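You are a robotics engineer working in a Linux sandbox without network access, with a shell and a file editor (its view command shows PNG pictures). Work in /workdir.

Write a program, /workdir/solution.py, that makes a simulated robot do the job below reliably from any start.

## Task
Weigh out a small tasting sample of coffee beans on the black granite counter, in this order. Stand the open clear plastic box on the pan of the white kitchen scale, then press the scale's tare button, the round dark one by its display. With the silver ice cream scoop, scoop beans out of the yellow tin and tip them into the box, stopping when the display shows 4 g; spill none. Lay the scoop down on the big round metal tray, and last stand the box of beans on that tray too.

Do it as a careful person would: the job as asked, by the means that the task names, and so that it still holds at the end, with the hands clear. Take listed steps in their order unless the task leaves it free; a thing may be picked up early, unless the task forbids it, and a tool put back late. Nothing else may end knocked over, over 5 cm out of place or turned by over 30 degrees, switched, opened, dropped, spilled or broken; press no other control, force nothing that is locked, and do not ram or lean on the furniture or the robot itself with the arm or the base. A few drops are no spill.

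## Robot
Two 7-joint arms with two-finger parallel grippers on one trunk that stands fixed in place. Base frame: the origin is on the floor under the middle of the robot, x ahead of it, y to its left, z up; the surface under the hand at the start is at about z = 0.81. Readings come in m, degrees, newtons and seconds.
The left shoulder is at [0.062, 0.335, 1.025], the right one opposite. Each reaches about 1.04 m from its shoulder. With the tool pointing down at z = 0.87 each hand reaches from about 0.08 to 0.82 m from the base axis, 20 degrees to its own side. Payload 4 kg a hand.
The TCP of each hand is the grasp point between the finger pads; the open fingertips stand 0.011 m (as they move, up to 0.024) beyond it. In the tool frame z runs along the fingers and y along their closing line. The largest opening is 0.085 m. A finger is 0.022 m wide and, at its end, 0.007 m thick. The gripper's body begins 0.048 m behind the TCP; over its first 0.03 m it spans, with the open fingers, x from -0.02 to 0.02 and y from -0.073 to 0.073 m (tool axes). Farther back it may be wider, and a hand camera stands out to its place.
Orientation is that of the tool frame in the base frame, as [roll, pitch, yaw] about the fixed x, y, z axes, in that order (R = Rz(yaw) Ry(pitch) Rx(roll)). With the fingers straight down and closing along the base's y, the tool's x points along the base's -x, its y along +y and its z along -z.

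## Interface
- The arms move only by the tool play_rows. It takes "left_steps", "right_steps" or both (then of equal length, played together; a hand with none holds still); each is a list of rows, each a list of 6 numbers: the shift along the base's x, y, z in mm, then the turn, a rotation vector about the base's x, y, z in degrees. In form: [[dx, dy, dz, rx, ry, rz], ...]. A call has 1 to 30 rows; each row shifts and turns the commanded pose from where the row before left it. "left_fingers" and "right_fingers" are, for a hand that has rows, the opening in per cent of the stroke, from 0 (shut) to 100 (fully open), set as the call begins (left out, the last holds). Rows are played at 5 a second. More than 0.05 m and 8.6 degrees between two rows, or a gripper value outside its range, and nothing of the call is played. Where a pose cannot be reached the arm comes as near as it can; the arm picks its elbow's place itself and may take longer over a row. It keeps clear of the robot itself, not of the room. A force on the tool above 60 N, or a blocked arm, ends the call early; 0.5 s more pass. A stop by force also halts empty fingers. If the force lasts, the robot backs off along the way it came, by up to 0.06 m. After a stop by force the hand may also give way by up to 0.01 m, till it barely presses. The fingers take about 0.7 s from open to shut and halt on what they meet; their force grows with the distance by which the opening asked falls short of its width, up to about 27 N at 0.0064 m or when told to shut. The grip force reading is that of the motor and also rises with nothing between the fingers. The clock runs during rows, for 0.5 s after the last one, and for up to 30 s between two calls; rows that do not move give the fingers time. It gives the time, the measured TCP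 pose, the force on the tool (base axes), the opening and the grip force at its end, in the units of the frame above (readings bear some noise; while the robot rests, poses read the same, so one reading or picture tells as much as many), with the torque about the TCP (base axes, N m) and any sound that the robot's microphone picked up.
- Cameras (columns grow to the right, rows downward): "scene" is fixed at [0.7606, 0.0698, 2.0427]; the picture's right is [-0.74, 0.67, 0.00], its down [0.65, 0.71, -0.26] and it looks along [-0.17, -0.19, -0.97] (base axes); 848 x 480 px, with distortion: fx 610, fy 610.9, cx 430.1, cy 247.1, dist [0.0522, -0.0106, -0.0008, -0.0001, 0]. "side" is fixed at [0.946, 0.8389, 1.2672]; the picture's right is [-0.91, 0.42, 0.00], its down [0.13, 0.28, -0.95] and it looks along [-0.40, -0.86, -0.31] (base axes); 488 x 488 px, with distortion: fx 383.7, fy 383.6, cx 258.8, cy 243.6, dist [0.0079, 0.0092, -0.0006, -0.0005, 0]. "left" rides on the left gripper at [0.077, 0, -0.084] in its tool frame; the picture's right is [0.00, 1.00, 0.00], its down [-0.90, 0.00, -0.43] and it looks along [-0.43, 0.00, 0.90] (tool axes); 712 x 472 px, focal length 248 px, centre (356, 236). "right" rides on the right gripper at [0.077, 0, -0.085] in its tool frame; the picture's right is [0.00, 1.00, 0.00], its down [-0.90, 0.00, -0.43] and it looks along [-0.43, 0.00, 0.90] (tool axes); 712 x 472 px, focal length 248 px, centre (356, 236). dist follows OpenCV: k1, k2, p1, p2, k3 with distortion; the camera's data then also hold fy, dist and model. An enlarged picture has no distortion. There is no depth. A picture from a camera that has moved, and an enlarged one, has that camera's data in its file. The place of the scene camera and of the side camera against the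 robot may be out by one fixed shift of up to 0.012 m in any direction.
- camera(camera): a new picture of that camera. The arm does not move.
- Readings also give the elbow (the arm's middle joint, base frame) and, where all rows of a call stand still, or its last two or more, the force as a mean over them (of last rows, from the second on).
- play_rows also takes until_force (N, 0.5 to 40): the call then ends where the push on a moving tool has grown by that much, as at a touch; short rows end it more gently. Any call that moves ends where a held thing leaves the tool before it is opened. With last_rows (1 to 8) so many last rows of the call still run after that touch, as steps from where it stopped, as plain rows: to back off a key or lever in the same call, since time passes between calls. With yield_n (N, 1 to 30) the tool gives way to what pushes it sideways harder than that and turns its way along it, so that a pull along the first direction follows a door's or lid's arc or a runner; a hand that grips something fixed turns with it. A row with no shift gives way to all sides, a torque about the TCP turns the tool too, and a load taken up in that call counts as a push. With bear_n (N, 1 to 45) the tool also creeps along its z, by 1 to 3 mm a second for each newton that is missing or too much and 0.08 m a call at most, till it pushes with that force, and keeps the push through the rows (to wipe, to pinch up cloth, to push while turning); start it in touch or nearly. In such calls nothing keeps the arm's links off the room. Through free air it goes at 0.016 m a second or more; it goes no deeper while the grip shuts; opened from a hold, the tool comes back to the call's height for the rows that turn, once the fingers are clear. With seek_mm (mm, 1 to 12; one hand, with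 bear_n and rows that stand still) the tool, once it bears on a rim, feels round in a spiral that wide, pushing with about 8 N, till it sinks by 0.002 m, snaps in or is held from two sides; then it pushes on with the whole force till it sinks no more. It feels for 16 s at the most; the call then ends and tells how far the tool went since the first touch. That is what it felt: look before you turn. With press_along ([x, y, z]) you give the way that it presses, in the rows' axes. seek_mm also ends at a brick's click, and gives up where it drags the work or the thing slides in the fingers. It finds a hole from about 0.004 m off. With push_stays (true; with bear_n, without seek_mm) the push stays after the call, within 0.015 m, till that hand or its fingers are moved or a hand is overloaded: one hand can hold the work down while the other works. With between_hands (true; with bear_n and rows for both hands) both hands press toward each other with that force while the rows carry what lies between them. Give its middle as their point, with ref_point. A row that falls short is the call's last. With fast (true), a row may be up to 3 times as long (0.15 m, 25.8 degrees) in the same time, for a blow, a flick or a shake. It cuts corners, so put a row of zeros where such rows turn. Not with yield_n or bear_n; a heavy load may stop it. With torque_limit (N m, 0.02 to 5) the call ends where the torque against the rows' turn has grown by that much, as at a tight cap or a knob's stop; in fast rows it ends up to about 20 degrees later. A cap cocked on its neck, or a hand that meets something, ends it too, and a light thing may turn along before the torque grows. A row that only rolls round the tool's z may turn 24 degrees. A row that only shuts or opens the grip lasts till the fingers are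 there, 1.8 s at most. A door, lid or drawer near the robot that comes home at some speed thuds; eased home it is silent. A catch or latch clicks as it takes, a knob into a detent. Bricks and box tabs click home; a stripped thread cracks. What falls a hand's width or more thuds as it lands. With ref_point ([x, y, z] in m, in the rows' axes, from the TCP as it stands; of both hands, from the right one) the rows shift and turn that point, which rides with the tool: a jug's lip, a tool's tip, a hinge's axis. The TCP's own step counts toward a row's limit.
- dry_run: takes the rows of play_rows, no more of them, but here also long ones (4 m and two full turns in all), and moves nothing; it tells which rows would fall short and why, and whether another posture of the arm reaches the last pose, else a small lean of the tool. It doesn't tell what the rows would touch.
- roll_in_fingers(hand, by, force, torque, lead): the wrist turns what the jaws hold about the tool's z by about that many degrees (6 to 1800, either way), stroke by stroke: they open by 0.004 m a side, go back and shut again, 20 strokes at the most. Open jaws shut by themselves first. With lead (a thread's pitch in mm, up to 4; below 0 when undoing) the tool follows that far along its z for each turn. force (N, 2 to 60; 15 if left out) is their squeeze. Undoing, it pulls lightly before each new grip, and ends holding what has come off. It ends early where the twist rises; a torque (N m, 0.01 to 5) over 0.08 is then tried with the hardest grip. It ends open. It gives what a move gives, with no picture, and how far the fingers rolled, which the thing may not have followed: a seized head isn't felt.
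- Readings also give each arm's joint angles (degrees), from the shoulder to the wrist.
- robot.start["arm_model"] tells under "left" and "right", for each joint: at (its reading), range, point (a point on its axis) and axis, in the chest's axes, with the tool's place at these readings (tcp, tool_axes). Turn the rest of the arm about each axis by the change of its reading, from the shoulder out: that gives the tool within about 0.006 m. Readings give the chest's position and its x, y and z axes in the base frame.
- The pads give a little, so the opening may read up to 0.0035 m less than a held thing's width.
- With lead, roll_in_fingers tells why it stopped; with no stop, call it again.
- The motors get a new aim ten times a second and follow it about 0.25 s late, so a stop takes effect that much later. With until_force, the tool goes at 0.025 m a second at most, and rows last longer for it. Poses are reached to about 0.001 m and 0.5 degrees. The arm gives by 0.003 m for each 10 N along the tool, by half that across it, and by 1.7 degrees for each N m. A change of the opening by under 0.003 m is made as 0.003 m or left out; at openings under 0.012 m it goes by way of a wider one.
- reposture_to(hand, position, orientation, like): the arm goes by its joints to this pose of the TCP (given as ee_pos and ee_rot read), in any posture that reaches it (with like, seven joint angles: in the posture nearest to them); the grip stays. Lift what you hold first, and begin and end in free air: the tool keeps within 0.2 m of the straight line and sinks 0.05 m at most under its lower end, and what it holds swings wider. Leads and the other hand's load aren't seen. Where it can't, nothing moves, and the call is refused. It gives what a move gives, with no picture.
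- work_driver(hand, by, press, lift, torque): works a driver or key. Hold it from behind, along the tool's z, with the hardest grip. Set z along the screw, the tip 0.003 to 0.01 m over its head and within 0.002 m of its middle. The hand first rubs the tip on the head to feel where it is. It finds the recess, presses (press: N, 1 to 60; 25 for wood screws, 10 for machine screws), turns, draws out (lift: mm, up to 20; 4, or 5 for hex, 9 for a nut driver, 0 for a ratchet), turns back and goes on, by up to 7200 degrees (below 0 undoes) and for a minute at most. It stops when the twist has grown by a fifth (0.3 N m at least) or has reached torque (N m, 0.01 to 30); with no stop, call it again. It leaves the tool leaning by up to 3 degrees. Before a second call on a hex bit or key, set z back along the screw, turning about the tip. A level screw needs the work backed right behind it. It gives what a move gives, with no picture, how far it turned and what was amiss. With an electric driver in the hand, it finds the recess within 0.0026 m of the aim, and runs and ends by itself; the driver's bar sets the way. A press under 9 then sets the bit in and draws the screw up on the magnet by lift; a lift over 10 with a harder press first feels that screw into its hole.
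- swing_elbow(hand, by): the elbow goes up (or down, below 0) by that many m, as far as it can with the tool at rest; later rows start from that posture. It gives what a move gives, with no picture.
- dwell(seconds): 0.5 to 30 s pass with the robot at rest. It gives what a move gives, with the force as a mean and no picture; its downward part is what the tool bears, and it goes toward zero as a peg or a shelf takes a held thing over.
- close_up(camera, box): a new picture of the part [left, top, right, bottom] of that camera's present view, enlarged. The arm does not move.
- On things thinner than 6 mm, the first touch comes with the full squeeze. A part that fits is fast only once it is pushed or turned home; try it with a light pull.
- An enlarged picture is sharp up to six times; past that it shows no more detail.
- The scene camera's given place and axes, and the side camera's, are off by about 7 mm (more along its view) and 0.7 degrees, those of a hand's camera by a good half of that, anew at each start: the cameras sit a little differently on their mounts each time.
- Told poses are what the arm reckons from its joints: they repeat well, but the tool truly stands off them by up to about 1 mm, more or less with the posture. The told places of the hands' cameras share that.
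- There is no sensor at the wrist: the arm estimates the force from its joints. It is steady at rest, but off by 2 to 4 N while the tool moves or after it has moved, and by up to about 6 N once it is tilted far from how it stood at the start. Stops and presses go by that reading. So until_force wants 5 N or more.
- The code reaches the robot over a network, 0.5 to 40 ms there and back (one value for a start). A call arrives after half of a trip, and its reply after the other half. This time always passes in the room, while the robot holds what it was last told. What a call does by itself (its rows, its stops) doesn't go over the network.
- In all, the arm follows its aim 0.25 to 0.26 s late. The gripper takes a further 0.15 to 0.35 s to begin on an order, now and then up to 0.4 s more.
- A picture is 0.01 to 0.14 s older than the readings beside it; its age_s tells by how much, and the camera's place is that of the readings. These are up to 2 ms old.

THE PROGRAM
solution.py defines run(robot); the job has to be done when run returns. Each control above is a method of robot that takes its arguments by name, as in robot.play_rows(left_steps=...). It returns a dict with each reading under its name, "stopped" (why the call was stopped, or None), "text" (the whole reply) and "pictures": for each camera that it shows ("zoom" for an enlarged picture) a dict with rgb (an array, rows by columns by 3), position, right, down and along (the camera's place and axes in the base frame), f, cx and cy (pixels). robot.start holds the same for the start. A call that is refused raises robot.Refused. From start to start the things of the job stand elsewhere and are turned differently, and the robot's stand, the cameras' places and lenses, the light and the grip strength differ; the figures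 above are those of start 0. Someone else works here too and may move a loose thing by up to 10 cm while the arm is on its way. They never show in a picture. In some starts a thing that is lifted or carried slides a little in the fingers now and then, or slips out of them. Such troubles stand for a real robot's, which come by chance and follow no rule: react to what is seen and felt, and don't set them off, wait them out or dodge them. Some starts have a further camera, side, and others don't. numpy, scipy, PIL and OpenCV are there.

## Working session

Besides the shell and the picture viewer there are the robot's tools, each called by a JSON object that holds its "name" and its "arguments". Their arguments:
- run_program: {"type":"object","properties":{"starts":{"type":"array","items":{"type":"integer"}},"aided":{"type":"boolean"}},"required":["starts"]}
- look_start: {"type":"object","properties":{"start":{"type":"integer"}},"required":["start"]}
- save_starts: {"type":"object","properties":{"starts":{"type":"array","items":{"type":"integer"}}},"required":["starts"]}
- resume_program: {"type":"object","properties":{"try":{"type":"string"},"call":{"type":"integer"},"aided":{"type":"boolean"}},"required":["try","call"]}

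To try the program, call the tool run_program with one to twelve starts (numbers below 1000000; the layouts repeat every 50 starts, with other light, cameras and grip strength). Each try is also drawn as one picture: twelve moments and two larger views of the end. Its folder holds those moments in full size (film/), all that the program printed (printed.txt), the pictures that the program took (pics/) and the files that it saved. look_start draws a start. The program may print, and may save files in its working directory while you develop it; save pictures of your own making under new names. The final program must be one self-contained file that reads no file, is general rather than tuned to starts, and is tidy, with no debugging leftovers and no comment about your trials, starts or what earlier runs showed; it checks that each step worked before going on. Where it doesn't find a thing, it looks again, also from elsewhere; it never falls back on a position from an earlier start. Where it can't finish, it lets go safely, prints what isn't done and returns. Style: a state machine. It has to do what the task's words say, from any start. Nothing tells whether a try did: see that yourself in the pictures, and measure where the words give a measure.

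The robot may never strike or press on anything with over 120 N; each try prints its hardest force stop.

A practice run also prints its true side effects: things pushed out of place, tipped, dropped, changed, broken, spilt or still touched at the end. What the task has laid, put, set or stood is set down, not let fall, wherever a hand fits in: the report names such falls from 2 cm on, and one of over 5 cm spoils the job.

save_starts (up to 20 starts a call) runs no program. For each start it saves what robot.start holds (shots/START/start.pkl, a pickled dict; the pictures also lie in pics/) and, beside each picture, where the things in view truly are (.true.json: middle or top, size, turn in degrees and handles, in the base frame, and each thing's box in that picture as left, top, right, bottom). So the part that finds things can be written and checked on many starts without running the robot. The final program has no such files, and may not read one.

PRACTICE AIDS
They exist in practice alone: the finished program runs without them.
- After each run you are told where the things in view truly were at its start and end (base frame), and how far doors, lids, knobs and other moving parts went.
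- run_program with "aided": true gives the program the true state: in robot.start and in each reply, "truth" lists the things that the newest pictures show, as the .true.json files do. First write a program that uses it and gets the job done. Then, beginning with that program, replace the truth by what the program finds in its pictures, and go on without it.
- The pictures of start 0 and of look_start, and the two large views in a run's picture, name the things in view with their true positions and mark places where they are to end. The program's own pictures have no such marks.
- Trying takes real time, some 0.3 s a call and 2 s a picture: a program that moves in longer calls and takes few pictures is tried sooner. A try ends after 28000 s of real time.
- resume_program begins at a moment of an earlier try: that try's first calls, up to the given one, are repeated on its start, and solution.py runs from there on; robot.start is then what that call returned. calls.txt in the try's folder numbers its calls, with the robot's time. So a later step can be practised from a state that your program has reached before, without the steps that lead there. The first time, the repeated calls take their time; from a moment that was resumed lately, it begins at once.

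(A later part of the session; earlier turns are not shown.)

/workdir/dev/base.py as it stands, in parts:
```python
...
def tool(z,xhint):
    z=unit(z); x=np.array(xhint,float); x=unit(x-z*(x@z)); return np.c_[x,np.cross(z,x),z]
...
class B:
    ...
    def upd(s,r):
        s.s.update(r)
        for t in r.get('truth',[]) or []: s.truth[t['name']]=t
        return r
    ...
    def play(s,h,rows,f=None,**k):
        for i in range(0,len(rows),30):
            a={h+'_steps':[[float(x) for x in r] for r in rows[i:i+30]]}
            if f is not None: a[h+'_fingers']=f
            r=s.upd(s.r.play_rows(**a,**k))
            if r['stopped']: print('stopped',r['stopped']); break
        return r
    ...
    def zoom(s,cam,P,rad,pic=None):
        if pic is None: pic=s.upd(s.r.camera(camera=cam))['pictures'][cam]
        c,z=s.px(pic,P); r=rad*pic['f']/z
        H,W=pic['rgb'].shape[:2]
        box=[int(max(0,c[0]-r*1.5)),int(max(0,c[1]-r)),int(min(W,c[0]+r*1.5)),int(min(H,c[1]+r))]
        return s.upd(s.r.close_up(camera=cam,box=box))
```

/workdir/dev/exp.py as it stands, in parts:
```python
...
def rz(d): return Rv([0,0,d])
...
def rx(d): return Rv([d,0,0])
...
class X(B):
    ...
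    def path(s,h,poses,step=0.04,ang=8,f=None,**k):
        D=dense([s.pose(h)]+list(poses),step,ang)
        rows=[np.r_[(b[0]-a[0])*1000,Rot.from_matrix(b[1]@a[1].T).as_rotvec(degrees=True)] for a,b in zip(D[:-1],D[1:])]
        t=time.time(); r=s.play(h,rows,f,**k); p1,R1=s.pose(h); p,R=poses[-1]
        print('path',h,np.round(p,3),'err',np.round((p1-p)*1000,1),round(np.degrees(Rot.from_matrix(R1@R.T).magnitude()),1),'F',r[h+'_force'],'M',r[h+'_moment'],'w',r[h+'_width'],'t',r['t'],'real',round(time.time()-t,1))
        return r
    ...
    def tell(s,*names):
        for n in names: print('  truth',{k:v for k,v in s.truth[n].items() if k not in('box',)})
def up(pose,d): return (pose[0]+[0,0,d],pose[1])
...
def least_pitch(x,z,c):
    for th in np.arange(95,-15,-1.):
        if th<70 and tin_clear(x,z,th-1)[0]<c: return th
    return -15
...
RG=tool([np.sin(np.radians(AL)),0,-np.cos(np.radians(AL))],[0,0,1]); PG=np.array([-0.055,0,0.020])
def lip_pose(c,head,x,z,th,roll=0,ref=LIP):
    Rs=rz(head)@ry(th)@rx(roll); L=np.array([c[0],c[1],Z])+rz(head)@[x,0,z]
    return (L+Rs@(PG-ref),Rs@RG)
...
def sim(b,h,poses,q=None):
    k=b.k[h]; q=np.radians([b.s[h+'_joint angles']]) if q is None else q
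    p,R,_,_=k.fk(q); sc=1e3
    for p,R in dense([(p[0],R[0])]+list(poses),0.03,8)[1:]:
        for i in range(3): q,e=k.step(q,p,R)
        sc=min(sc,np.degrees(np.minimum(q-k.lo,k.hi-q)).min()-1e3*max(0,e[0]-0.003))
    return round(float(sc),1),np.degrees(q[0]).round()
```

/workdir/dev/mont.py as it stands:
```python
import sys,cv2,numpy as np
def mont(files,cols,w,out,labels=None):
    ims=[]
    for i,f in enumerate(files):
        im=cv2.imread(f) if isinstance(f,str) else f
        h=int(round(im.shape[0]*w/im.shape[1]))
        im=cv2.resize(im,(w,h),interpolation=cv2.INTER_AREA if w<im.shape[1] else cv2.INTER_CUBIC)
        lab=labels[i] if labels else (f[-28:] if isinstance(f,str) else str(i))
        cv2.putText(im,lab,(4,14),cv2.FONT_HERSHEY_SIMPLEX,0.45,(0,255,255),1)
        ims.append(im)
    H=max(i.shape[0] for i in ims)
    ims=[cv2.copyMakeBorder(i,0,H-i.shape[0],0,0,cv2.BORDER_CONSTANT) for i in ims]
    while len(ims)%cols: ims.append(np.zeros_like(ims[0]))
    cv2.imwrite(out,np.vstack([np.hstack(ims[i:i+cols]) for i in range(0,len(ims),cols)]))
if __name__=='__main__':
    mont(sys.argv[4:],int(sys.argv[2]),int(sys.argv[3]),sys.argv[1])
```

View /tmp/m1.png

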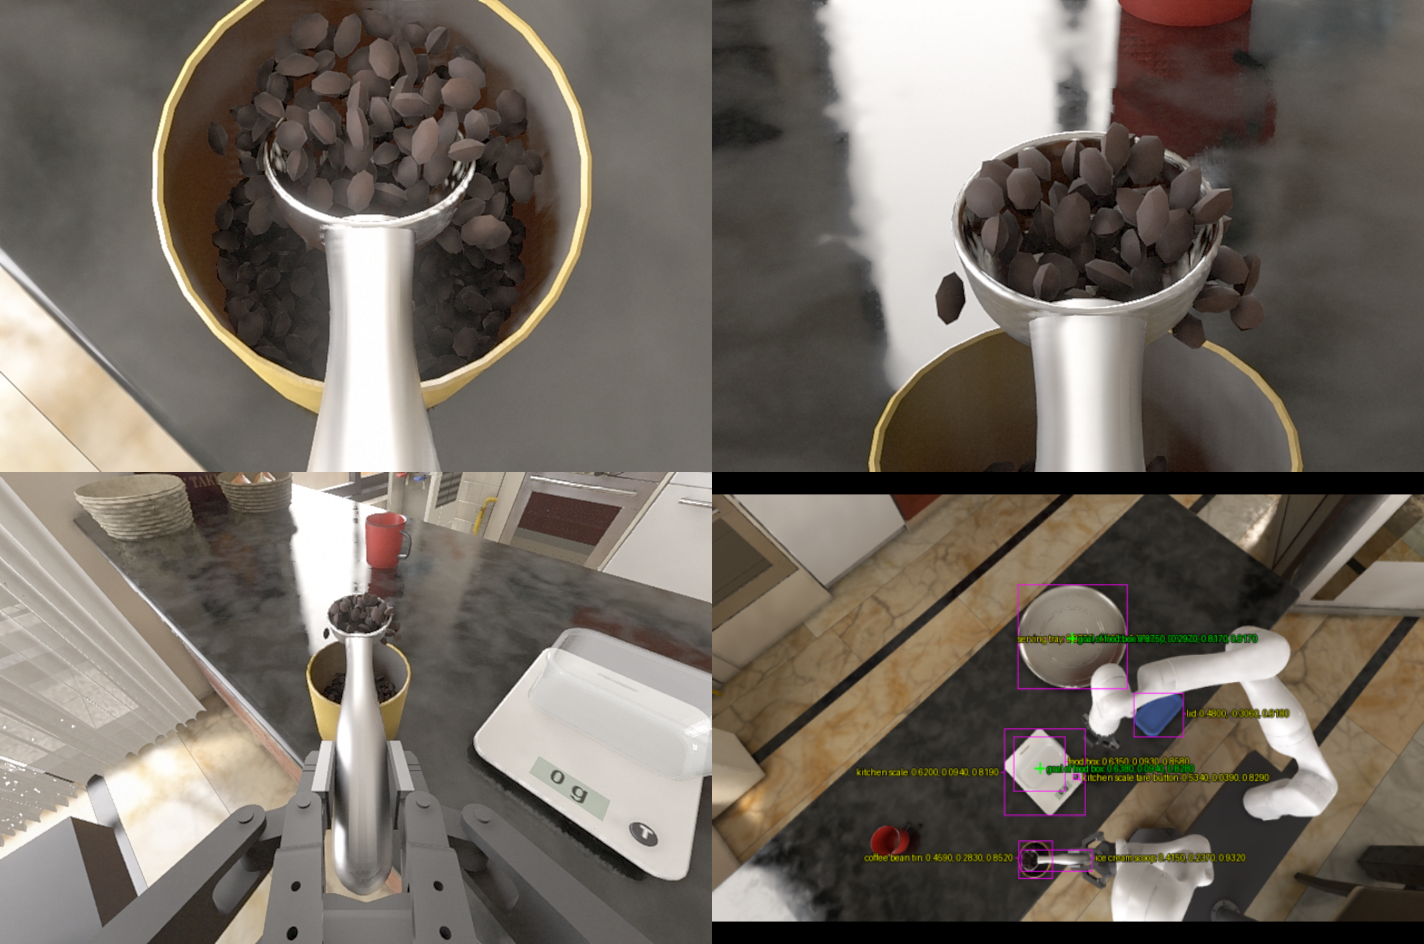

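```bash
cd /workdir; cat >> dev/exp.py <<'E'
def pour_pose(c,head,s,sgn,h=0.095):
    ph=125*s; th=45*min(1,s*1.3)
    return lip_pose(c,head,0,h-0.012*min(1,2*s),th,sgn*ph,BOWL)
def tilt_of(s): return np.degrees(np.arccos(np.cos(np.radians(125*s))*np.cos(np.radians(45*min(1,s*1.3)))))
def dig2(c,head,depth,x1,entry=70,c0=0.004,top=0.05):
    W=[(0.008,0.11,entry),(0.008,0.045,entry),(0.008,depth,entry)]
    for x in np.linspace(0.008,x1,4)[1:]: W.append((x,depth,least_pitch(x,depth,c0)+(3 if x<0.02 else 0)))
    for z in np.arange(depth+0.01,top,0.01): W.append((x1,z,least_pitch(x1,z,c0)))
    return [lip_pose(c,head,*w) for w in W]
E
cat > solution.py <<'E'
import sys; sys.path.insert(0,'/workdir/dev')
from exp import *
def run(robot):
    V=int(os.getcwd().split('start')[-1])//50
    b=X(robot); T=b.truth
    def cen(n): return np.array(T[n]['centre'])
    pan=np.array(T['kitchen scale pan']['top']); btn=np.array(T['kitchen scale tare button']['handles'][0])
    def bg(c,yaw,z,s):
        R=rz(yaw); return (np.array([c[0],c[1],z+0.061-0.008])+R@[0,0.042,0],R@rx(-7)@tool([0,0,-1],[s,0,0]))
    t=(btn+[0,0,0.024],tool([0,0,-1],[0,-1,0])); view=(np.array([0.56,-0.13,0.98]),tool([0.0,0.35,-1],[0,-1,0]))
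    b.path('left',[(np.array([0.52,0.38,1.1]),tool([0,0,-1],[-0.2,-1,0]))],step=0.12,ang=20,fast=True)
    C=[]
    for dy in (0,180):
        for y2 in (90,-90):
            for s in (1,-1):
                g=bg(cen('food box'),T['food box']['yaw']+dy,Z,s); d=bg(pan,y2,0.828,s)
                C.append((sim(b,'right',[up(g,0.12),g,up(g,0.06),up(d,0.04),d,up(d,0.1),up(t,0.13),t,view])[0],dy,y2,s))
    print(C); _,dy,y2,s=max(C); d=bg(pan,y2,0.828,s)
    for k in range(3):
        g=bg(cen('food box'),T['food box']['yaw']+dy,Z,s); c0=cen('food box')
        b.path('right',[up(g,0.06)],f=40,step=0.1,ang=20,fast=True)
        if np.linalg.norm(cen('food box')-c0)<0.003: break
    b.path('right',[g]); b.play('right',[[0]*6],0)
    b.path('right',[up(g,0.06),up(d,0.04),up(d,0.005),d])
    b.play('right',[[0]*6],40); b.path('right',[up(d,0.08),up(t,0.13)])
    b.path('right',[up(t,0.002)],f=0)
    b.path('right',[up(t,-0.008)],step=0.002,until_force=8)
    b.path('right',[up(t,0.1),view]); b.play('right',[[0]*6],100)
    pic=robot.camera(camera='right')['pictures']['right']
    def read(tag): print('READ',tag,b.s['t']); b.zoom('right',pan+[-0.035,0,0.01],0.075,pic)
    def bowl(tag):
        print('BOWL',tag,b.s['t']); b.upd(robot.close_up(camera='left',box=[266,95,446,215]))
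    read('tare')
    for k in range(3):
        sp=cen('ice cream scoop'); Rs=rz(T['ice cream scoop']['yaw']); g=(np.array([sp[0],sp[1],Z])+Rs@PG,Rs@RG)
        b.path('left',[up(g,0.14)],f=60,step=0.1,ang=20,fast=True)
        if np.linalg.norm(cen('ice cream scoop')-sp)<0.003: break
    b.path('left',[up(g,0.02),g]); b.play('left',[[0]*6],0); b.path('left',[up(g,0.15)],f=0); b.tell('ice cream scoop')
    C=[]
    for h in (-90,-75,-60):
        for h2 in (-90,-70,-50,-30):
            for sg in (1,-1):
                D=dig2(cen('coffee bean tin'),h,0.02,0.035)
                C.append((sim(b,'left',[D[0],D[-1],lip_pose(cen('coffee bean tin'),h,0.024,0.15,0)]+[pour_pose(pan,h2,s,sg) for s in (0,0.5,1)])[0],h,h2,sg))
    print(sorted(C)[-4:]); _,h,h2,sg=max(C)
    def L(x,z,th,ro=0): return lip_pose(cen('coffee bean tin'),h,x,z,th,ro)
    def shake(n,v):
        v=np.array(v,float); b.play('left',[np.r_[v,0,0,0],np.r_[-v,0,0,0]]*n)
    def dig(depth,x1):
        D=dig2(cen('coffee bean tin'),h,depth,x1)
        b.path('left',[D[0]],step=0.1,ang=15,fast=True); b.path('left',D[1:2]); b.path('left',D[2:],step=0.012,ang=5)
    def out():
        b.path('left',[L(0.027,0.075,28),L(0.025,0.10,8),L(0.024,0.125,0)],step=0.015,ang=6); bowl('out')
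    def pour(S):
        b.path('left',[L(0.024,0.15,0),pour_pose(pan,h2,0,sg,0.13)]); bowl('at box')
        for s in S:
            b.path('left',[pour_pose(pan,h2,s,sg)],ang=6); b.upd(robot.dwell(seconds=0.5)); read('tilt %.0f'%tilt_of(s)); bowl('tilt')
        b.upd(robot.dwell(seconds=1)); read('later')
        b.path('left',[pour_pose(pan,h2,0.3,sg,0.14)],step=0.1,ang=15,fast=True)
    if V==0:
        dig(0.02,0.035); b.path('left',[L(0.027,0.06,39)],step=0.012); bowl('in'); b.upd(robot.dwell(seconds=1.5)); bowl('wait')
        shake(3,[0,0,6]); bowl('shaken'); out(); pour([0.3,0.36,0.42,0.48,0.54,0.6,0.7,0.85,1])
    if V==1:
        for dp in (0.031,0.027,0.023):
            dig(dp,0.03); out(); pour([1])
    if V==2:
        for th in (55,65,75):
            dig(0.02,0.03); b.path('left',[L(0.02,0.06,th)],step=0.012,ang=5); b.upd(robot.dwell(seconds=0.5)); bowl('tilt %d'%th); out(); pour([1])
    if V==3:
        dig(0.022,0.025); b.path('left',[L(0.022,0.06,48)],step=0.012); bowl('in')
        shake(3,rz(h)@[0,8,0]); bowl('shaken side'); shake(3,rz(h)@[8,0,0]); bowl('shaken along'); out(); pour([0.35,0.45,0.5,0.55,0.6,0.65,0.7,0.8,1])
    b.tell('coffee bean tin','food box','ice cream scoop')
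E
```

```text
(no output)
```

{"name": "run_program", "arguments": {"starts": [13,63,113,163], "aided": true}}

```text
start 13: the program ran to its end; ended at 74 s after 70 calls; force stops 0; side effects: ice cream scoop is still touched; picture: runs/012_start13/film.png
truly, at the start (base frame, m): food box middle [0.498, -0.069, 0.84], turned 177.0 degrees; kitchen scale pan top [0.638, 0.094, 0.828], turned -90.0 degrees; kitchen scale tare button middle [0.534, 0.039, 0.829], slid to -0.0 (shut 0.0, open 0.002); ice cream scoop middle [0.709, 0.317, 0.823], turned 21.0 degrees; coffee bean tin middle [0.459, 0.279, 0.852], turned 180.0 degrees; serving tray middle [0.875, -0.297, 0.819], turned 44.0 degrees; kitchen scale middle [0.62, 0.094, 0.819], turned -90.0 degrees; lid middle [0.48, -0.306, 0.818], turned -90.0 degrees
truly, at the end (base frame, m): food box middle [0.637, 0.095, 0.858], turned 90.0 degrees; kitchen scale pan top [0.638, 0.094, 0.828], turned -90.0 degrees; kitchen scale tare button middle [0.534, 0.039, 0.829], slid to -0.0 (shut 0.0, open 0.002); ice cream scoop middle [0.589, 0.145, 0.957], turned -50.0 degrees; coffee bean tin middle [0.458, 0.277, 0.852], turned 180.0 degrees; serving tray middle [0.875, -0.297, 0.819], turned 44.0 degrees; kitchen scale middle [0.62, 0.094, 0.819], turned -90.0 degrees; lid middle [0.48, -0.306, 0.818], turned -90.0 degrees; enamel mug middle [0.8, 0.529, 0.848], turned -90.0 degrees
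truly, parts that move: kitchen scale tare button slides from 0 (shut) to 2 (open) mm: -0 at the start, -0 to 1.5 on the way, -0 at the end
0.0266 t 42.1 real 29.0
path left [0.434 0.365 0.964] err [-0.9  0.3  0.5] 0.2 F [-0.8, 1.0, -3.9] M [-0.15, -0.1, -0.02] w 0.0266 t 43.0 real 9.4
BOWL in 43.0
BOWL wait 45.1
BOWL shaken 46.8
path left [0.425 0.4   0.934] err [-0.3 -0.7  0.4] 0.1 F [-1.9, -0.9, -2.4] M [0.06, -0.13, 0.43] w 0.0266 t 48.9 real 17.9
BOWL out 48.9
path left [0.556 0.191 0.939] err [ 0.3  0.  -0.2] 0.2 F [-2.4, 0.9, -2.2] M [-0.09, -0.23, 0.27] w 0.0266 t 51.0 real 14.5
BOWL at box 51.0
path left [0.56  0.187 0.935] err [ 0.1  0.6 -0.4] 0.6 F [-1.3, -1.4, -0.8] M [0.43, -0.16, 0.32] w 0.0266 t 53.1 real 13.0
READ tilt 41 54.1
BOWL tilt 54.1
path left [0.561 0.185 0.941] err [ 0.1 -0.3 -0.1] 0.3 F [-1.7, -0.5, -3.1] M [0.11, -0.19, 0.28] w 0.0266 t 55.0 real 5.4
READ tilt 49 56.0
BOWL tilt 56.0
path left [0.563 0.182 0.947] err [ 0.2 -0.5 -0.9] 0.2 F [-2.0, -1.2, -3.0] M [-0.04, -0.14, 0.29] w 0.0266 t 57.0 real 4.6
READ tilt 56 58.0
BOWL tilt 58.0
path left [0.565 0.179 0.953] err [ 0.4 -0.7  0.4] 0.3 F [-1.9, -0.8, -3.6] M [-0.1, -0.12, 0.26] w 0.0266 t 58.9 real 4.1
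READ tilt 64 59.9
BOWL tilt 59.9
path left [0.568 0.176 0.959] err [-0.   0.9 -0.4] 0.3 F [-2.2, 0.2, -3.1] M [-0.15, -0.05, 0.37] w 0.0266 t 60.9 real 3.5
READ tilt 71 61.9
BOWL tilt 61.9
path left [0.57  0.173 0.966] err [-0.1 -0.5 -0.2] 0.6 F [-0.7, -0.1, -4.1] M [-0.28, 0.04, 0.13] w 0.0266 t 62.8 real 5.0
READ tilt 78 63.8
BOWL tilt 63.8
path left [0.576 0.167 0.976] err [ 0.6 -0.3  0.5] 0.4 F [-0.1, 1.2, -1.7] M [-0.27, 0.01, 0.1] w 0.0266 t 65.0 real 5.7
READ tilt 88 66.0
BOWL tilt 66.0
path left [0.58  0.162 0.983] err [-0.5  0.2  0.3] 0.3 F [-0.6, 0.0, -2.2] M [-0.13, -0.06, 0.23] w 0.0266 t 67.5 real 9.1
READ tilt 101 68.5
BOWL tilt 68.5
path left [0.58  0.162 0.983] err [-0.2 -0.2  0.4] 0.5 F [-0.4, -0.1, -1.2] M [0.1, 0.0, 0.15] w 0.0266 t 69.8 real 8.5
READ tilt 114 70.8
BOWL tilt 70.8
READ later 72.4
path left [0.56  0.187 0.98 ] err [ 0.5  0.7 -0.7] 0.5 F [0.1, -1.6, -2.4] M [0.24, 0.07, 0.19] w 0.0266 t 74.5 real 11.0
  truth {'name': 'coffee bean tin', 'centre': [0.458, 0.277, 0.852], 'size': [0.09, 0.09, 0.085], 'yaw': 180.0, 'tilt': 0, 'foot_top_z': [0.81, 0.895]}
  truth {'name': 'food box', 'centre': [0.637, 0.095, 0.858], 'size': [0.162, 0.09, 0.061], 'yaw': 90.0, 'tilt': 0, 'foot_top_z': [0.828, 0.889]}
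  truth {'name': 'ice cream scoop', 'centre': [0.589, 0.145, 0.957], 'size': [0.19, 0.048, 0.026], 'yaw': -50.0, 'tilt': 41, 'foot_top_z': [0.906, 1.009], 'handles': [[0.563, 0.176, 0.97]]}

start 63: the program ran to its end; ended at 94 s after 59 calls; force stops 0; side effects: ice cream scoop is still touched; picture: runs/012_start63/film.png
truly, at the start (base frame, m): food box middle [0.498, -0.069, 0.84], turned 177.0 degrees; kitchen scale pan top [0.638, 0.094, 0.828], turned -90.0 degrees; kitchen scale tare button middle [0.534, 0.039, 0.829], slid to -0.0 (shut 0.0, open 0.002); ice cream scoop middle [0.709, 0.317, 0.823], turned 21.0 degrees; coffee bean tin middle [0.459, 0.279, 0.852], turned 180.0 degrees; serving tray middle [0.875, -0.297, 0.819], turned 44.0 degrees; lid middle [0.48, -0.306, 0.818], turned -90.0 degrees; kitchen scale middle [0.62, 0.094, 0.819], turned -90.0 degrees
truly, at the end (base frame, m): food box middle [0.637, 0.094, 0.858], turned 90.0 degrees; kitchen scale pan top [0.638, 0.094, 0.828], turned -90.0 degrees; kitchen scale tare button middle [0.534, 0.039, 0.829], slid to -0.0 (shut 0.0, open 0.002); ice cream scoop middle [0.585, 0.143, 0.952], turned -57.0 degrees; coffee bean tin middle [0.456, 0.284, 0.852], turned 177.0 degrees; serving tray middle [0.875, -0.297, 0.819], turned 44.0 degrees; kitchen scale middle [0.62, 0.094, 0.819], turned -90.0 degrees; lid middle [0.48, -0.306, 0.818], turned -90.0 degrees; enamel mug middle [0.8, 0.529, 0.848], turned -90.0 degrees
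truly, parts that move: kitchen scale tare button slides from 0 (shut) to 2 (open) mm: -0 at the start, -0 to 1.6 on the way, -0 at the end
READ tilt 114 51.3
BOWL tilt 51.3
READ later 52.9
path left [0.56  0.187 0.98 ] err [-0.2  0.4 -0.1] 0.4 F [-0.1, 0.8, 0.9] M [0.21, 0.13, 0.05] w 0.0268 t 54.9 real 11.5
path left [0.445 0.323 1.062] err [0.2 0.3 0.9] 0.1 F [0.7, -0.5, 0.2] M [0.13, 0.12, 0.07] w 0.0268 t 56.7 real 10.6
path left [0.445 0.323 0.997] err [-1.1 -0.9 -0.6] 0.2 F [1.6, -0.2, 1.5] M [0.04, 0.2, 0.08] w 0.0268 t 57.6 real 7.1
path left [0.435 0.362 0.956] err [0.2 0.3 0.3] 0.4 F [1.7, 0.6, 1.8] M [-0.09, 0.21, -0.1] w 0.0268 t 60.4 real 18.8
path left [0.424 0.403 0.934] err [ 0.1 -0.5 -0.7] 0.3 F [0.5, 1.1, 1.1] M [0.3, 0.22, -0.03] w 0.0268 t 62.7 real 13.6
BOWL out 62.7
path left [0.556 0.191 0.939] err [-0.1  0.2  0.8] 0.5 F [0.2, 0.4, 2.3] M [0.37, 0.36, 0.03] w 0.0268 t 64.9 real 10.9
BOWL at box 64.9
path left [0.58  0.162 0.983] err [0.8 1.  0.2] 0.6 F [1.7, 2.3, 0.1] M [0.18, 0.15, -0.27] w 0.0268 t 69.9 real 32.2
READ tilt 114 70.9
BOWL tilt 70.9
READ later 72.5
path left [0.56  0.187 0.98 ] err [-0.3  0.4  0.7] 0.3 F [-0.5, 0.1, 0.7] M [0.3, 0.13, 0.05] w 0.0268 t 74.5 real 11.4
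path left [0.445 0.323 1.062] err [ 0.4 -0.1 -0.1] 0.2 F [2.0, -0.5, -1.7] M [0.18, 0.33, 0.07] w 0.0268 t 76.3 real 10.5
path left [0.445 0.323 0.997] err [-0.2 -0.5 -0.4] 0.6 F [1.7, -0.6, 2.5] M [0.05, 0.19, -0.04] w 0.0268 t 77.2 real 8.5
path left [0.436 0.359 0.955] err [-0.2 -0.5  0.2] 0.3 F [0.8, -1.2, 1.5] M [0.26, 0.1, -0.02] w 0.0268 t 79.8 real 18.1
path left [0.423 0.405 0.934] err [-0.2  1.  -0.3] 0.2 F [0.8, 0.8, -0.1] M [0.22, 0.17, 0.0] w 0.0268 t 82.1 real 14.3
BOWL out 82.1
path left [0.556 0.191 0.939] err [-0.3 -1.   0.2] 0.3 F [0.0, 1.9, 1.5] M [0.28, 0.41, -0.02] w 0.0268 t 84.3 real 9.7
BOWL at box 84.3
path left [0.58  0.162 0.983] err [ 1.   0.5 -0.9] 0.3 F [1.2, 0.1, 1.6] M [0.43, 0.3, -0.11] w 0.0268 t 89.3 real 41.6
READ tilt 114 90.3
BOWL tilt 90.3
READ later 92.0
path left [0.56  0.187 0.98 ] err [ 0.3  0.2 -0.4] 0.2 F [1.1, -0.2, 1.0] M [0.37, 0.28, -0.07] w 0.0268 t 94.0 real 13.6
  truth {'name': 'coffee bean tin', 'centre': [0.456, 0.284, 0.852], 'size': [0.09, 0.09, 0.085], 'yaw': 177.0, 'tilt': 0, 'foot_top_z': [0.81, 0.895]}
  truth {'name': 'food box', 'centre': [0.637, 0.094, 0.858], 'size': [0.162, 0.09, 0.061], 'yaw': 90.0, 'tilt': 0, 'foot_top_z': [0.828, 0.889]}
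  truth {'name': 'ice cream scoop', 'centre': [0.585, 0.143, 0.951], 'size': [0.19, 0.048, 0.026], 'yaw': -57.0, 'tilt': 47, 'foot_top_z': [0.888, 1.015], 'handles': [[0.564, 0.175, 0.97]]}

start 113: the program ran to its end; ended at 106 s after 68 calls; force stops 0; side effects: ice cream scoop is still touched; something was spilt; picture: runs/012_start113/film.png
truly, at the start (base frame, m): food box middle [0.498, -0.069, 0.84], turned 177.0 degrees; kitchen scale pan top [0.638, 0.094, 0.828], turned -90.0 degrees; kitchen scale tare button middle [0.534, 0.039, 0.829], slid to -0.0 (shut 0.0, open 0.002); ice cream scoop middle [0.709, 0.317, 0.823], turned 21.0 degrees; coffee bean tin middle [0.459, 0.279, 0.852], turned 180.0 degrees; serving tray middle [0.875, -0.297, 0.819], turned 44.0 degrees; kitchen scale middle [0.62, 0.094, 0.819], turned -90.0 degrees; lid middle [0.48, -0.306, 0.818], turned -90.0 degrees
truly, at the end (base frame, m): food box middle [0.639, 0.093, 0.858], turned 90.0 degrees; kitchen scale pan top [0.638, 0.094, 0.828], turned -90.0 degrees; kitchen scale tare button middle [0.534, 0.039, 0.829], slid to -0.0 (shut 0.0, open 0.002); ice cream scoop middle [0.584, 0.142, 0.953], turned -55.0 degrees; coffee bean tin middle [0.456, 0.278, 0.852], turned 177.0 degrees; serving tray middle [0.875, -0.297, 0.819], turned 44.0 degrees; kitchen scale middle [0.62, 0.094, 0.819], turned -90.0 degrees; lid middle [0.48, -0.306, 0.818], turned -90.0 degrees
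truly, parts that move: kitchen scale tare button slides from 0 (shut) to 2 (open) mm: -0 at the start, -0 to 1.5 on the way, -0 at the end
 [-0.4 -0.6  0.5] 0.2 F [-0.7, 0.2, -0.4] M [-0.02, -0.02, -0.14] w 0.0267 t 61.5 real 5.3
path left [0.435 0.362 0.954] err [ 0.4 -0.2 -0.4] 0.3 F [-0.6, -1.3, -1.0] M [0.3, -0.1, -0.09] w 0.0267 t 64.4 real 19.6
path left [0.444 0.321 1.007] err [0.  0.2 0.3] 0.3 F [-0.2, -0.8, -2.0] M [0.08, 0.09, -0.01] w 0.0267 t 66.1 real 14.3
BOWL tilt 65 67.2
path left [0.423 0.401 0.934] err [ 0.9  0.5 -0.6] 0.6 F [-1.3, -0.7, -0.6] M [0.3, -0.02, 0.2] w 0.0267 t 70.3 real 24.1
BOWL out 70.3
path left [0.556 0.191 0.939] err [-1.7 -1.2 -0. ] 0.4 F [-2.1, 0.1, -1.3] M [0.04, 0.05, 0.17] w 0.0267 t 72.5 real 15.2
BOWL at box 72.5
path left [0.58  0.162 0.983] err [-0.5  0.1 -0.2] 0.3 F [-1.0, 0.0, -1.3] M [0.08, 0.2, 0.15] w 0.0267 t 77.5 real 29.5
READ tilt 114 78.6
BOWL tilt 78.6
READ later 80.2
path left [0.56  0.187 0.98 ] err [-0.2  0.2  0.4] 0.3 F [-1.7, 0.0, -0.1] M [0.21, 0.02, 0.21] w 0.0267 t 82.2 real 10.6
path left [0.444 0.321 1.062] err [ 1.5  0.4 -0.2] 0.3 F [-0.6, -0.2, -2.6] M [0.04, -0.02, -0.04] w 0.0267 t 83.9 real 7.6
path left [0.444 0.321 0.997] err [-0.9 -0.8 -0.6] 0.4 F [-0.8, 0.0, -0.9] M [0.01, -0.02, -0.11] w 0.0267 t 84.8 real 6.8
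path left [0.433 0.363 0.954] err [ 1.  -0.1  0.3] 0.3 F [-1.6, -1.4, -1.4] M [0.23, -0.28, 0.22] w 0.0267 t 87.9 real 33.3
path left [0.451 0.297 1.016] err [ 0.   0.9 -0.5] 0.2 F [-0.6, 0.0, -0.8] M [-0.09, 0.05, -0.08] w 0.0267 t 90.0 real 24.5
BOWL tilt 75 91.1
path left [0.423 0.401 0.934] err [-0.4  0.2  0.1] 0.2 F [-1.0, -0.6, -1.1] M [0.13, 0.01, 0.16] w 0.0267 t 94.4 real 25.3
BOWL out 94.4
path left [0.556 0.191 0.939] err [-0.5 -1.7 -0.2] 0.1 F [-1.6, 0.8, -1.1] M [0.06, 0.02, 0.17] w 0.0267 t 96.8 real 14.8
BOWL at box 96.8
path left [0.58  0.162 0.983] err [ 0.8 -0.3 -1.3] 0.2 F [-1.2, 0.0, -2.0] M [0.03, -0.02, 0.09] w 0.0267 t 101.8 real 38.3
READ tilt 114 102.8
BOWL tilt 102.8
READ later 104.4
path left [0.56  0.187 0.98 ] err [-0.3 -0.8  0.9] 0.3 F [-2.0, -0.6, -0.7] M [0.26, -0.03, 0.14] w 0.0267 t 106.4 real 16.6
  truth {'name': 'coffee bean tin', 'centre': [0.456, 0.278, 0.852], 'size': [0.09, 0.09, 0.085], 'yaw': 177.0, 'tilt': 0, 'foot_top_z': [0.81, 0.895]}
  truth {'name': 'food box', 'centre': [0.639, 0.093, 0.858], 'size': [0.162, 0.09, 0.061], 'yaw': 90.0, 'tilt': 0, 'foot_top_z': [0.828, 0.889]}
  truth {'name': 'ice cream scoop', 'centre': [0.584, 0.142, 0.953], 'size': [0.19, 0.048, 0.026], 'yaw': -55.0, 'tilt': 45, 'foot_top_z': [0.893, 1.014], 'handles': [[0.561, 0.174, 0.97]]}

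start 163: the program ran to its end; ended at 72 s after 69 calls; force stops 0; side effects: ice cream scoop is still touched; picture: runs/012_start163/film.png
truly, at the start (base frame, m): food box middle [0.498, -0.069, 0.84], turned 177.0 degrees; kitchen scale pan top [0.638, 0.094, 0.828], turned -90.0 degrees; kitchen scale tare button middle [0.534, 0.039, 0.829], slid to -0.0 (shut 0.0, open 0.002); ice cream scoop middle [0.709, 0.317, 0.823], turned 21.0 degrees; coffee bean tin middle [0.459, 0.279, 0.852], turned 180.0 degrees; serving tray middle [0.875, -0.297, 0.819], turned 44.0 degrees; lid middle [0.48, -0.306, 0.818], turned -90.0 degrees; kitchen scale middle [0.62, 0.094, 0.819], turned -90.0 degrees
truly, at the end (base frame, m): food box middle [0.636, 0.093, 0.858], turned 90.0 degrees; kitchen scale pan top [0.638, 0.094, 0.828], turned -90.0 degrees; kitchen scale tare button middle [0.534, 0.039, 0.829], slid to -0.0 (shut 0.0, open 0.002); ice cream scoop middle [0.589, 0.144, 0.958], turned -49.0 degrees; coffee bean tin middle [0.458, 0.278, 0.852], turned 180.0 degrees; serving tray middle [0.875, -0.297, 0.819], turned 44.0 degrees; kitchen scale middle [0.62, 0.094, 0.819], turned -90.0 degrees; lid middle [0.48, -0.306, 0.818], turned -90.0 degrees
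truly, parts that move: kitchen scale tare button slides from 0 (shut) to 2 (open) mm: -0 at the start, -0 to 2 on the way, -0 at the end
.06] w 0.0266 t 39.7 real 21.3
path left [0.437 0.355 0.982] err [0.3 0.  0.7] 0.4 F [2.1, 1.1, -1.8] M [-0.07, 0.24, 0.02] w 0.0266 t 40.8 real 13.0
BOWL in 40.8
BOWL shaken side 42.5
BOWL shaken along 44.2
path left [0.425 0.401 0.934] err [0. 0. 0.] 0.3 F [-2.1, 1.0, -0.6] M [-0.27, -0.38, 0.24] w 0.0266 t 46.8 real 20.9
BOWL out 46.8
path left [0.556 0.191 0.939] err [-0.1 -0.4  0.6] 0.3 F [-0.4, 1.3, 1.2] M [0.04, 0.04, -0.04] w 0.0266 t 49.0 real 16.7
BOWL at box 49.0
path left [0.561 0.185 0.94 ] err [ 0.1  0.2 -0.3] 0.3 F [1.4, 0.7, -1.2] M [-0.09, 0.09, -0.1] w 0.0266 t 51.4 real 18.3
READ tilt 47 52.4
BOWL tilt 52.4
path left [0.564 0.181 0.95 ] err [-0.1  0.5  0.1] 0.1 F [0.5, 0.7, -1.3] M [-0.09, -0.11, 0.06] w 0.0266 t 53.5 real 5.9
READ tilt 60 54.5
BOWL tilt 54.5
path left [0.566 0.178 0.955] err [ 0.7 -0.8  0.1] 0.2 F [0.5, 0.3, -1.2] M [-0.01, 0.0, -0.06] w 0.0266 t 55.4 real 5.4
READ tilt 66 56.5
BOWL tilt 56.5
path left [0.568 0.176 0.96 ] err [-0.2 -0.4 -0.1] 0.4 F [1.4, 1.0, -0.8] M [0.0, 0.17, -0.14] w 0.0266 t 57.4 real 7.4
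READ tilt 72 58.4
BOWL tilt 58.4
path left [0.57  0.173 0.966] err [ 0.3  0.4 -0. ] 0.1 F [0.2, 1.9, -0.4] M [-0.09, -0.19, -0.06] w 0.0266 t 59.3 real 4.1
READ tilt 78 60.3
BOWL tilt 60.3
path left [0.573 0.17  0.971] err [-0.3  0.  -0.3] 0.2 F [-0.5, 0.0, -0.2] M [-0.09, -0.14, 0.2] w 0.0266 t 61.4 real 4.4
READ tilt 83 62.4
BOWL tilt 62.4
path left [0.576 0.167 0.976] err [-0.3 -0.8  0.5] 0.4 F [-0.9, 1.0, -0.6] M [-0.16, -0.17, 0.02] w 0.0266 t 63.3 real 5.0
READ tilt 88 64.3
BOWL tilt 64.3
path left [0.58  0.162 0.983] err [-0.2  0.4 -0.2] 0.5 F [-0.3, 0.9, -1.3] M [-0.22, -0.23, -0.04] w 0.0266 t 65.5 real 5.6
READ tilt 97 66.5
BOWL tilt 66.5
path left [0.58  0.162 0.983] err [ 0.4  0.5 -0.3] 0.4 F [-1.0, 2.0, 0.8] M [0.21, -0.16, 0.06] w 0.0266 t 68.0 real 8.4
READ tilt 114 69.0
BOWL tilt 69.0
READ later 70.6
path left [0.56  0.187 0.98 ] err [-0.  -0.6  0.2] 0.2 F [1.5, 0.8, 0.5] M [0.05, 0.12, -0.04] w 0.0266 t 72.5 real 11.3
  truth {'name': 'coffee bean tin', 'centre': [0.458, 0.278, 0.852], 'size': [0.09, 0.09, 0.085], 'yaw': 180.0, 'tilt': 0, 'foot_top_z': [0.81, 0.895]}
  truth {'name': 'food box', 'centre': [0.636, 0.093, 0.858], 'size': [0.162, 0.09, 0.061], 'yaw': 90.0, 'tilt': 0, 'foot_top_z': [0.828, 0.889]}
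  truth {'name': 'ice cream scoop', 'centre': [0.589, 0.144, 0.958], 'size': [0.19, 0.048, 0.026], 'yaw': -49.0, 'tilt': 40, 'foot_top_z': [0.907, 1.009], 'handles': [[0.562, 0.175, 0.97]]}
```

```bash
cd /workdir; cat > dev/zooms.py <<'E'
import sys,glob,re,cv2,numpy as np
sys.path.insert(0,'/workdir/dev')
from mont import mont
ims=[];labs=[]
for d in sys.argv[3:]:
    tags=[l.strip() for l in open(d+'/printed.txt') if l.startswith(('READ','BOWL'))]
    fs=sorted(glob.glob(d+'/pics/*zoom.png'))
    for f,t in zip(fs[-len(tags):],tags):
        ims.append((255*(cv2.imread(f)/255.)**0.7).astype(np.uint8)); labs.append(d.split('start')[-1]+' '+t)
mont(ims,int(sys.argv[1]),int(sys.argv[2]),'/tmp/m1.png',labs)
E
python3 dev/zooms.py 8 240 runs/012_start13 runs/012_start163; cp /tmp/m1.png /tmp/m2.png; python3 dev/zooms.py 8 240 runs/012_start63 runs/012_start113
```

```text
(no output)
```

View /tmp/m2.png

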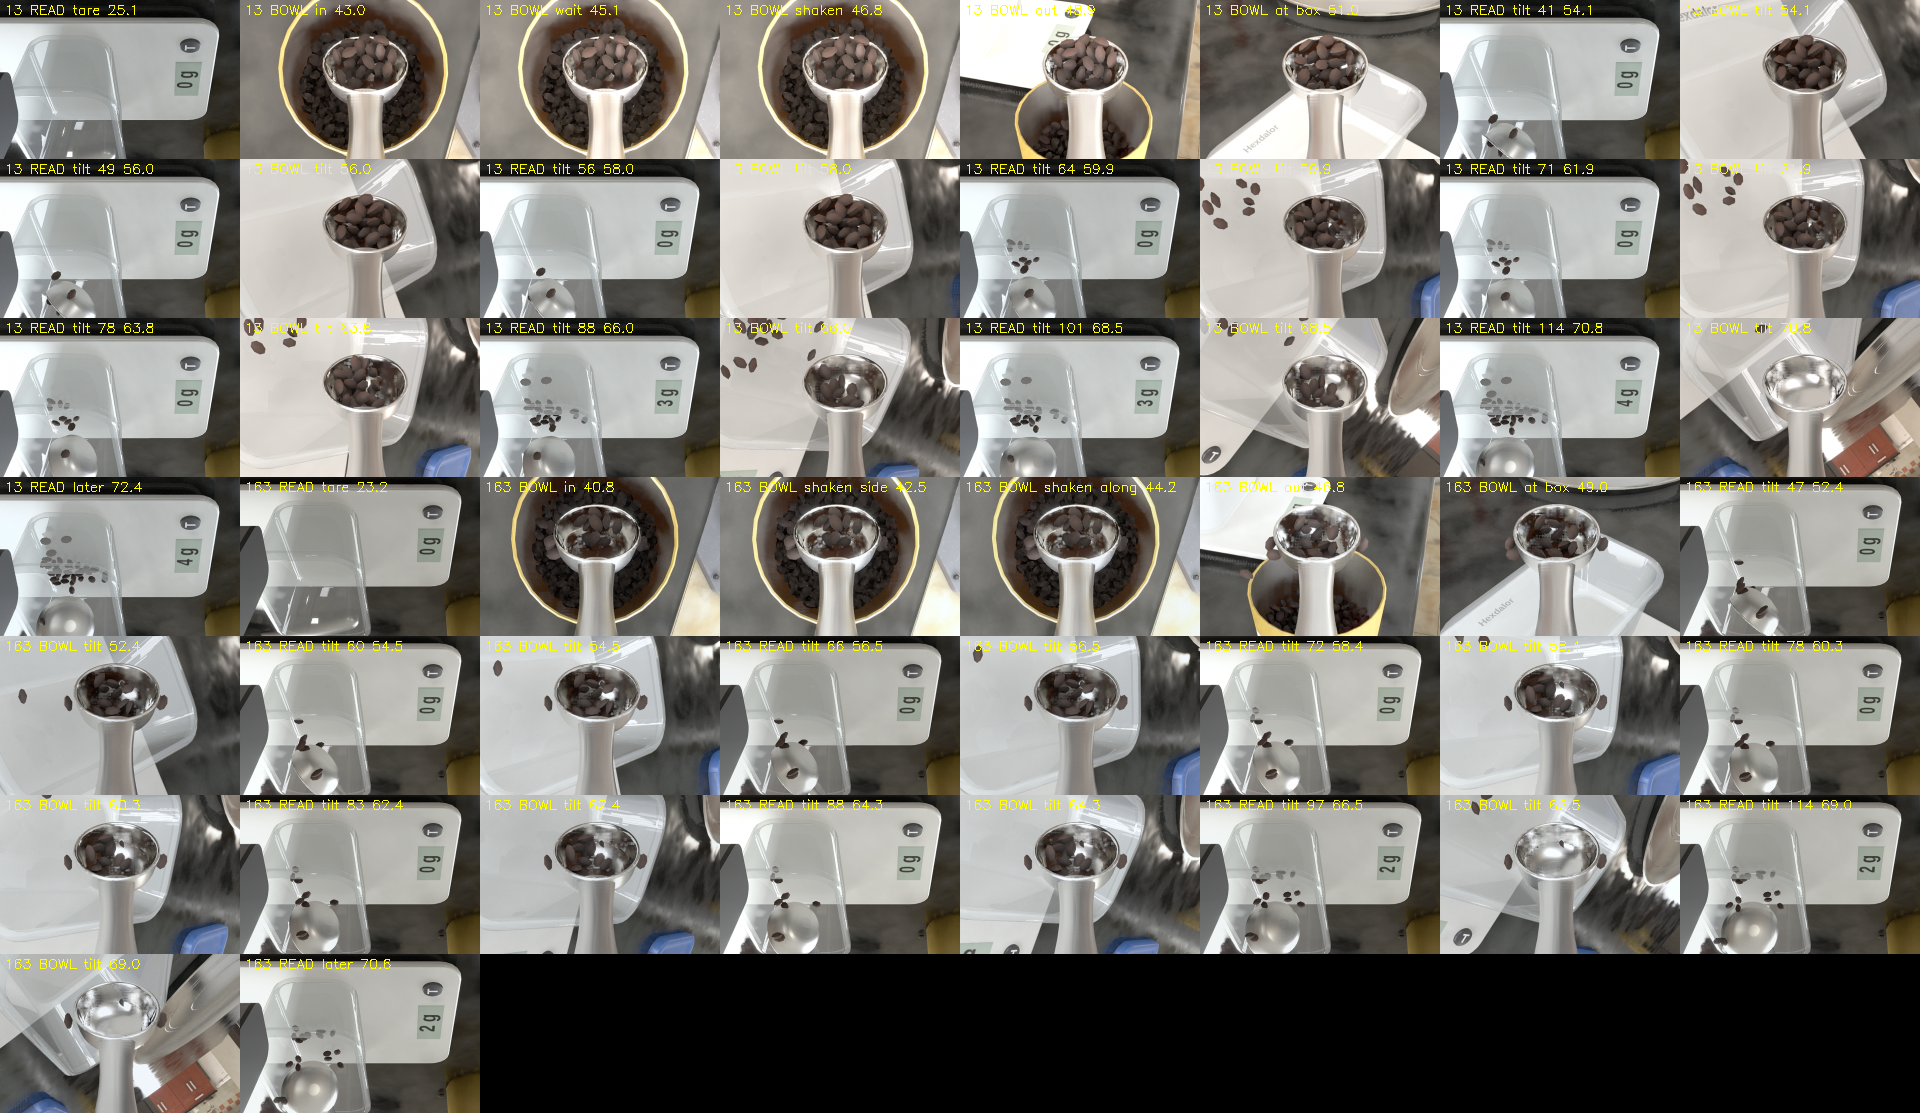

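View /tmp/m1.png

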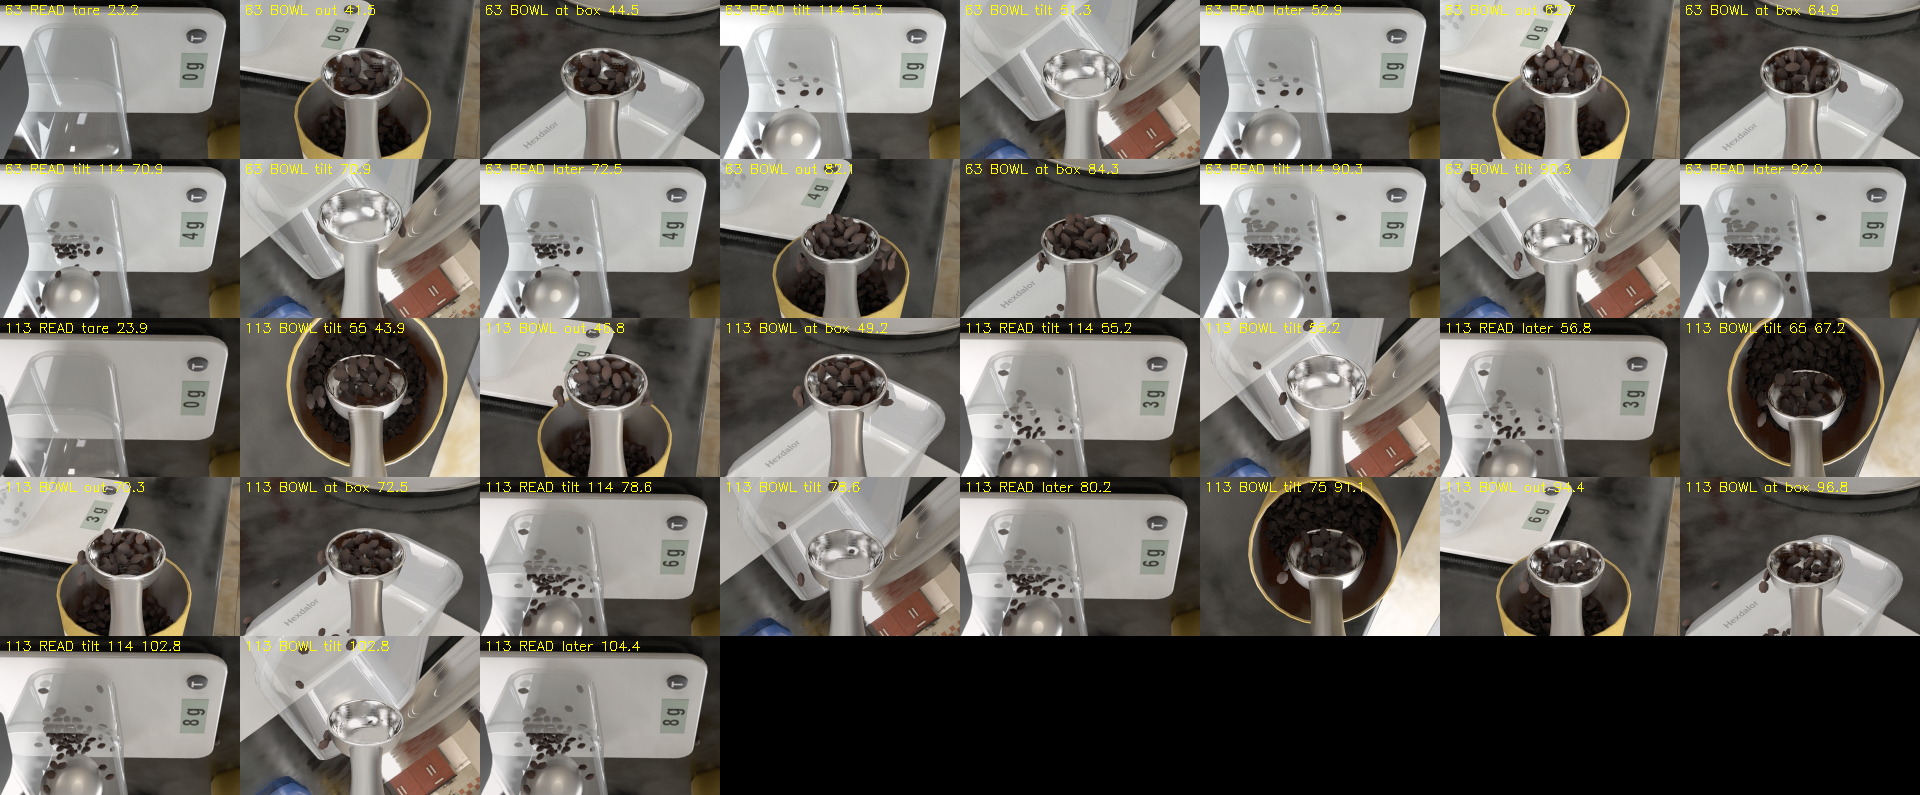

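```bash
cd /workdir; python3 - <<'E'
import glob,cv2,numpy as np,sys
sys.path.insert(0,'dev')
from mont import mont
def Z(s):
    d=f'runs/012_start{s}'; tags=[l.strip() for l in open(d+'/printed.txt') if l.startswith(('READ','BOWL'))]
    return list(zip(sorted(glob.glob(d+'/pics/*zoom.png'))[-len(tags):],tags))
g=lambda f:(255*(cv2.imread(f)/255.)**0.7).astype(np.uint8)
ims=[];labs=[]
for s,idx in ((63,(11,12,13,14)),(113,(16,17,18,19)),(163,(5,6,22,23))):
    z=Z(s)
    for i in idx:
        if i<len(z):
            im=g(z[i][0]); im=im[60:400,130:580] if 'BOWL' in z[i][1] else im[170:472,0:400]
            ims.append(im); labs.append(f'{s} '+z[i][1])
for s in (63,113):
    ims.append(cv2.imread(sorted(glob.glob(f'runs/012_start{s}/film/*'))[-1])[200:480,230:600]); labs.append('end')
mont(ims,4,480,'/tmp/m1.png',labs)
E
```

```text
(no output)
```

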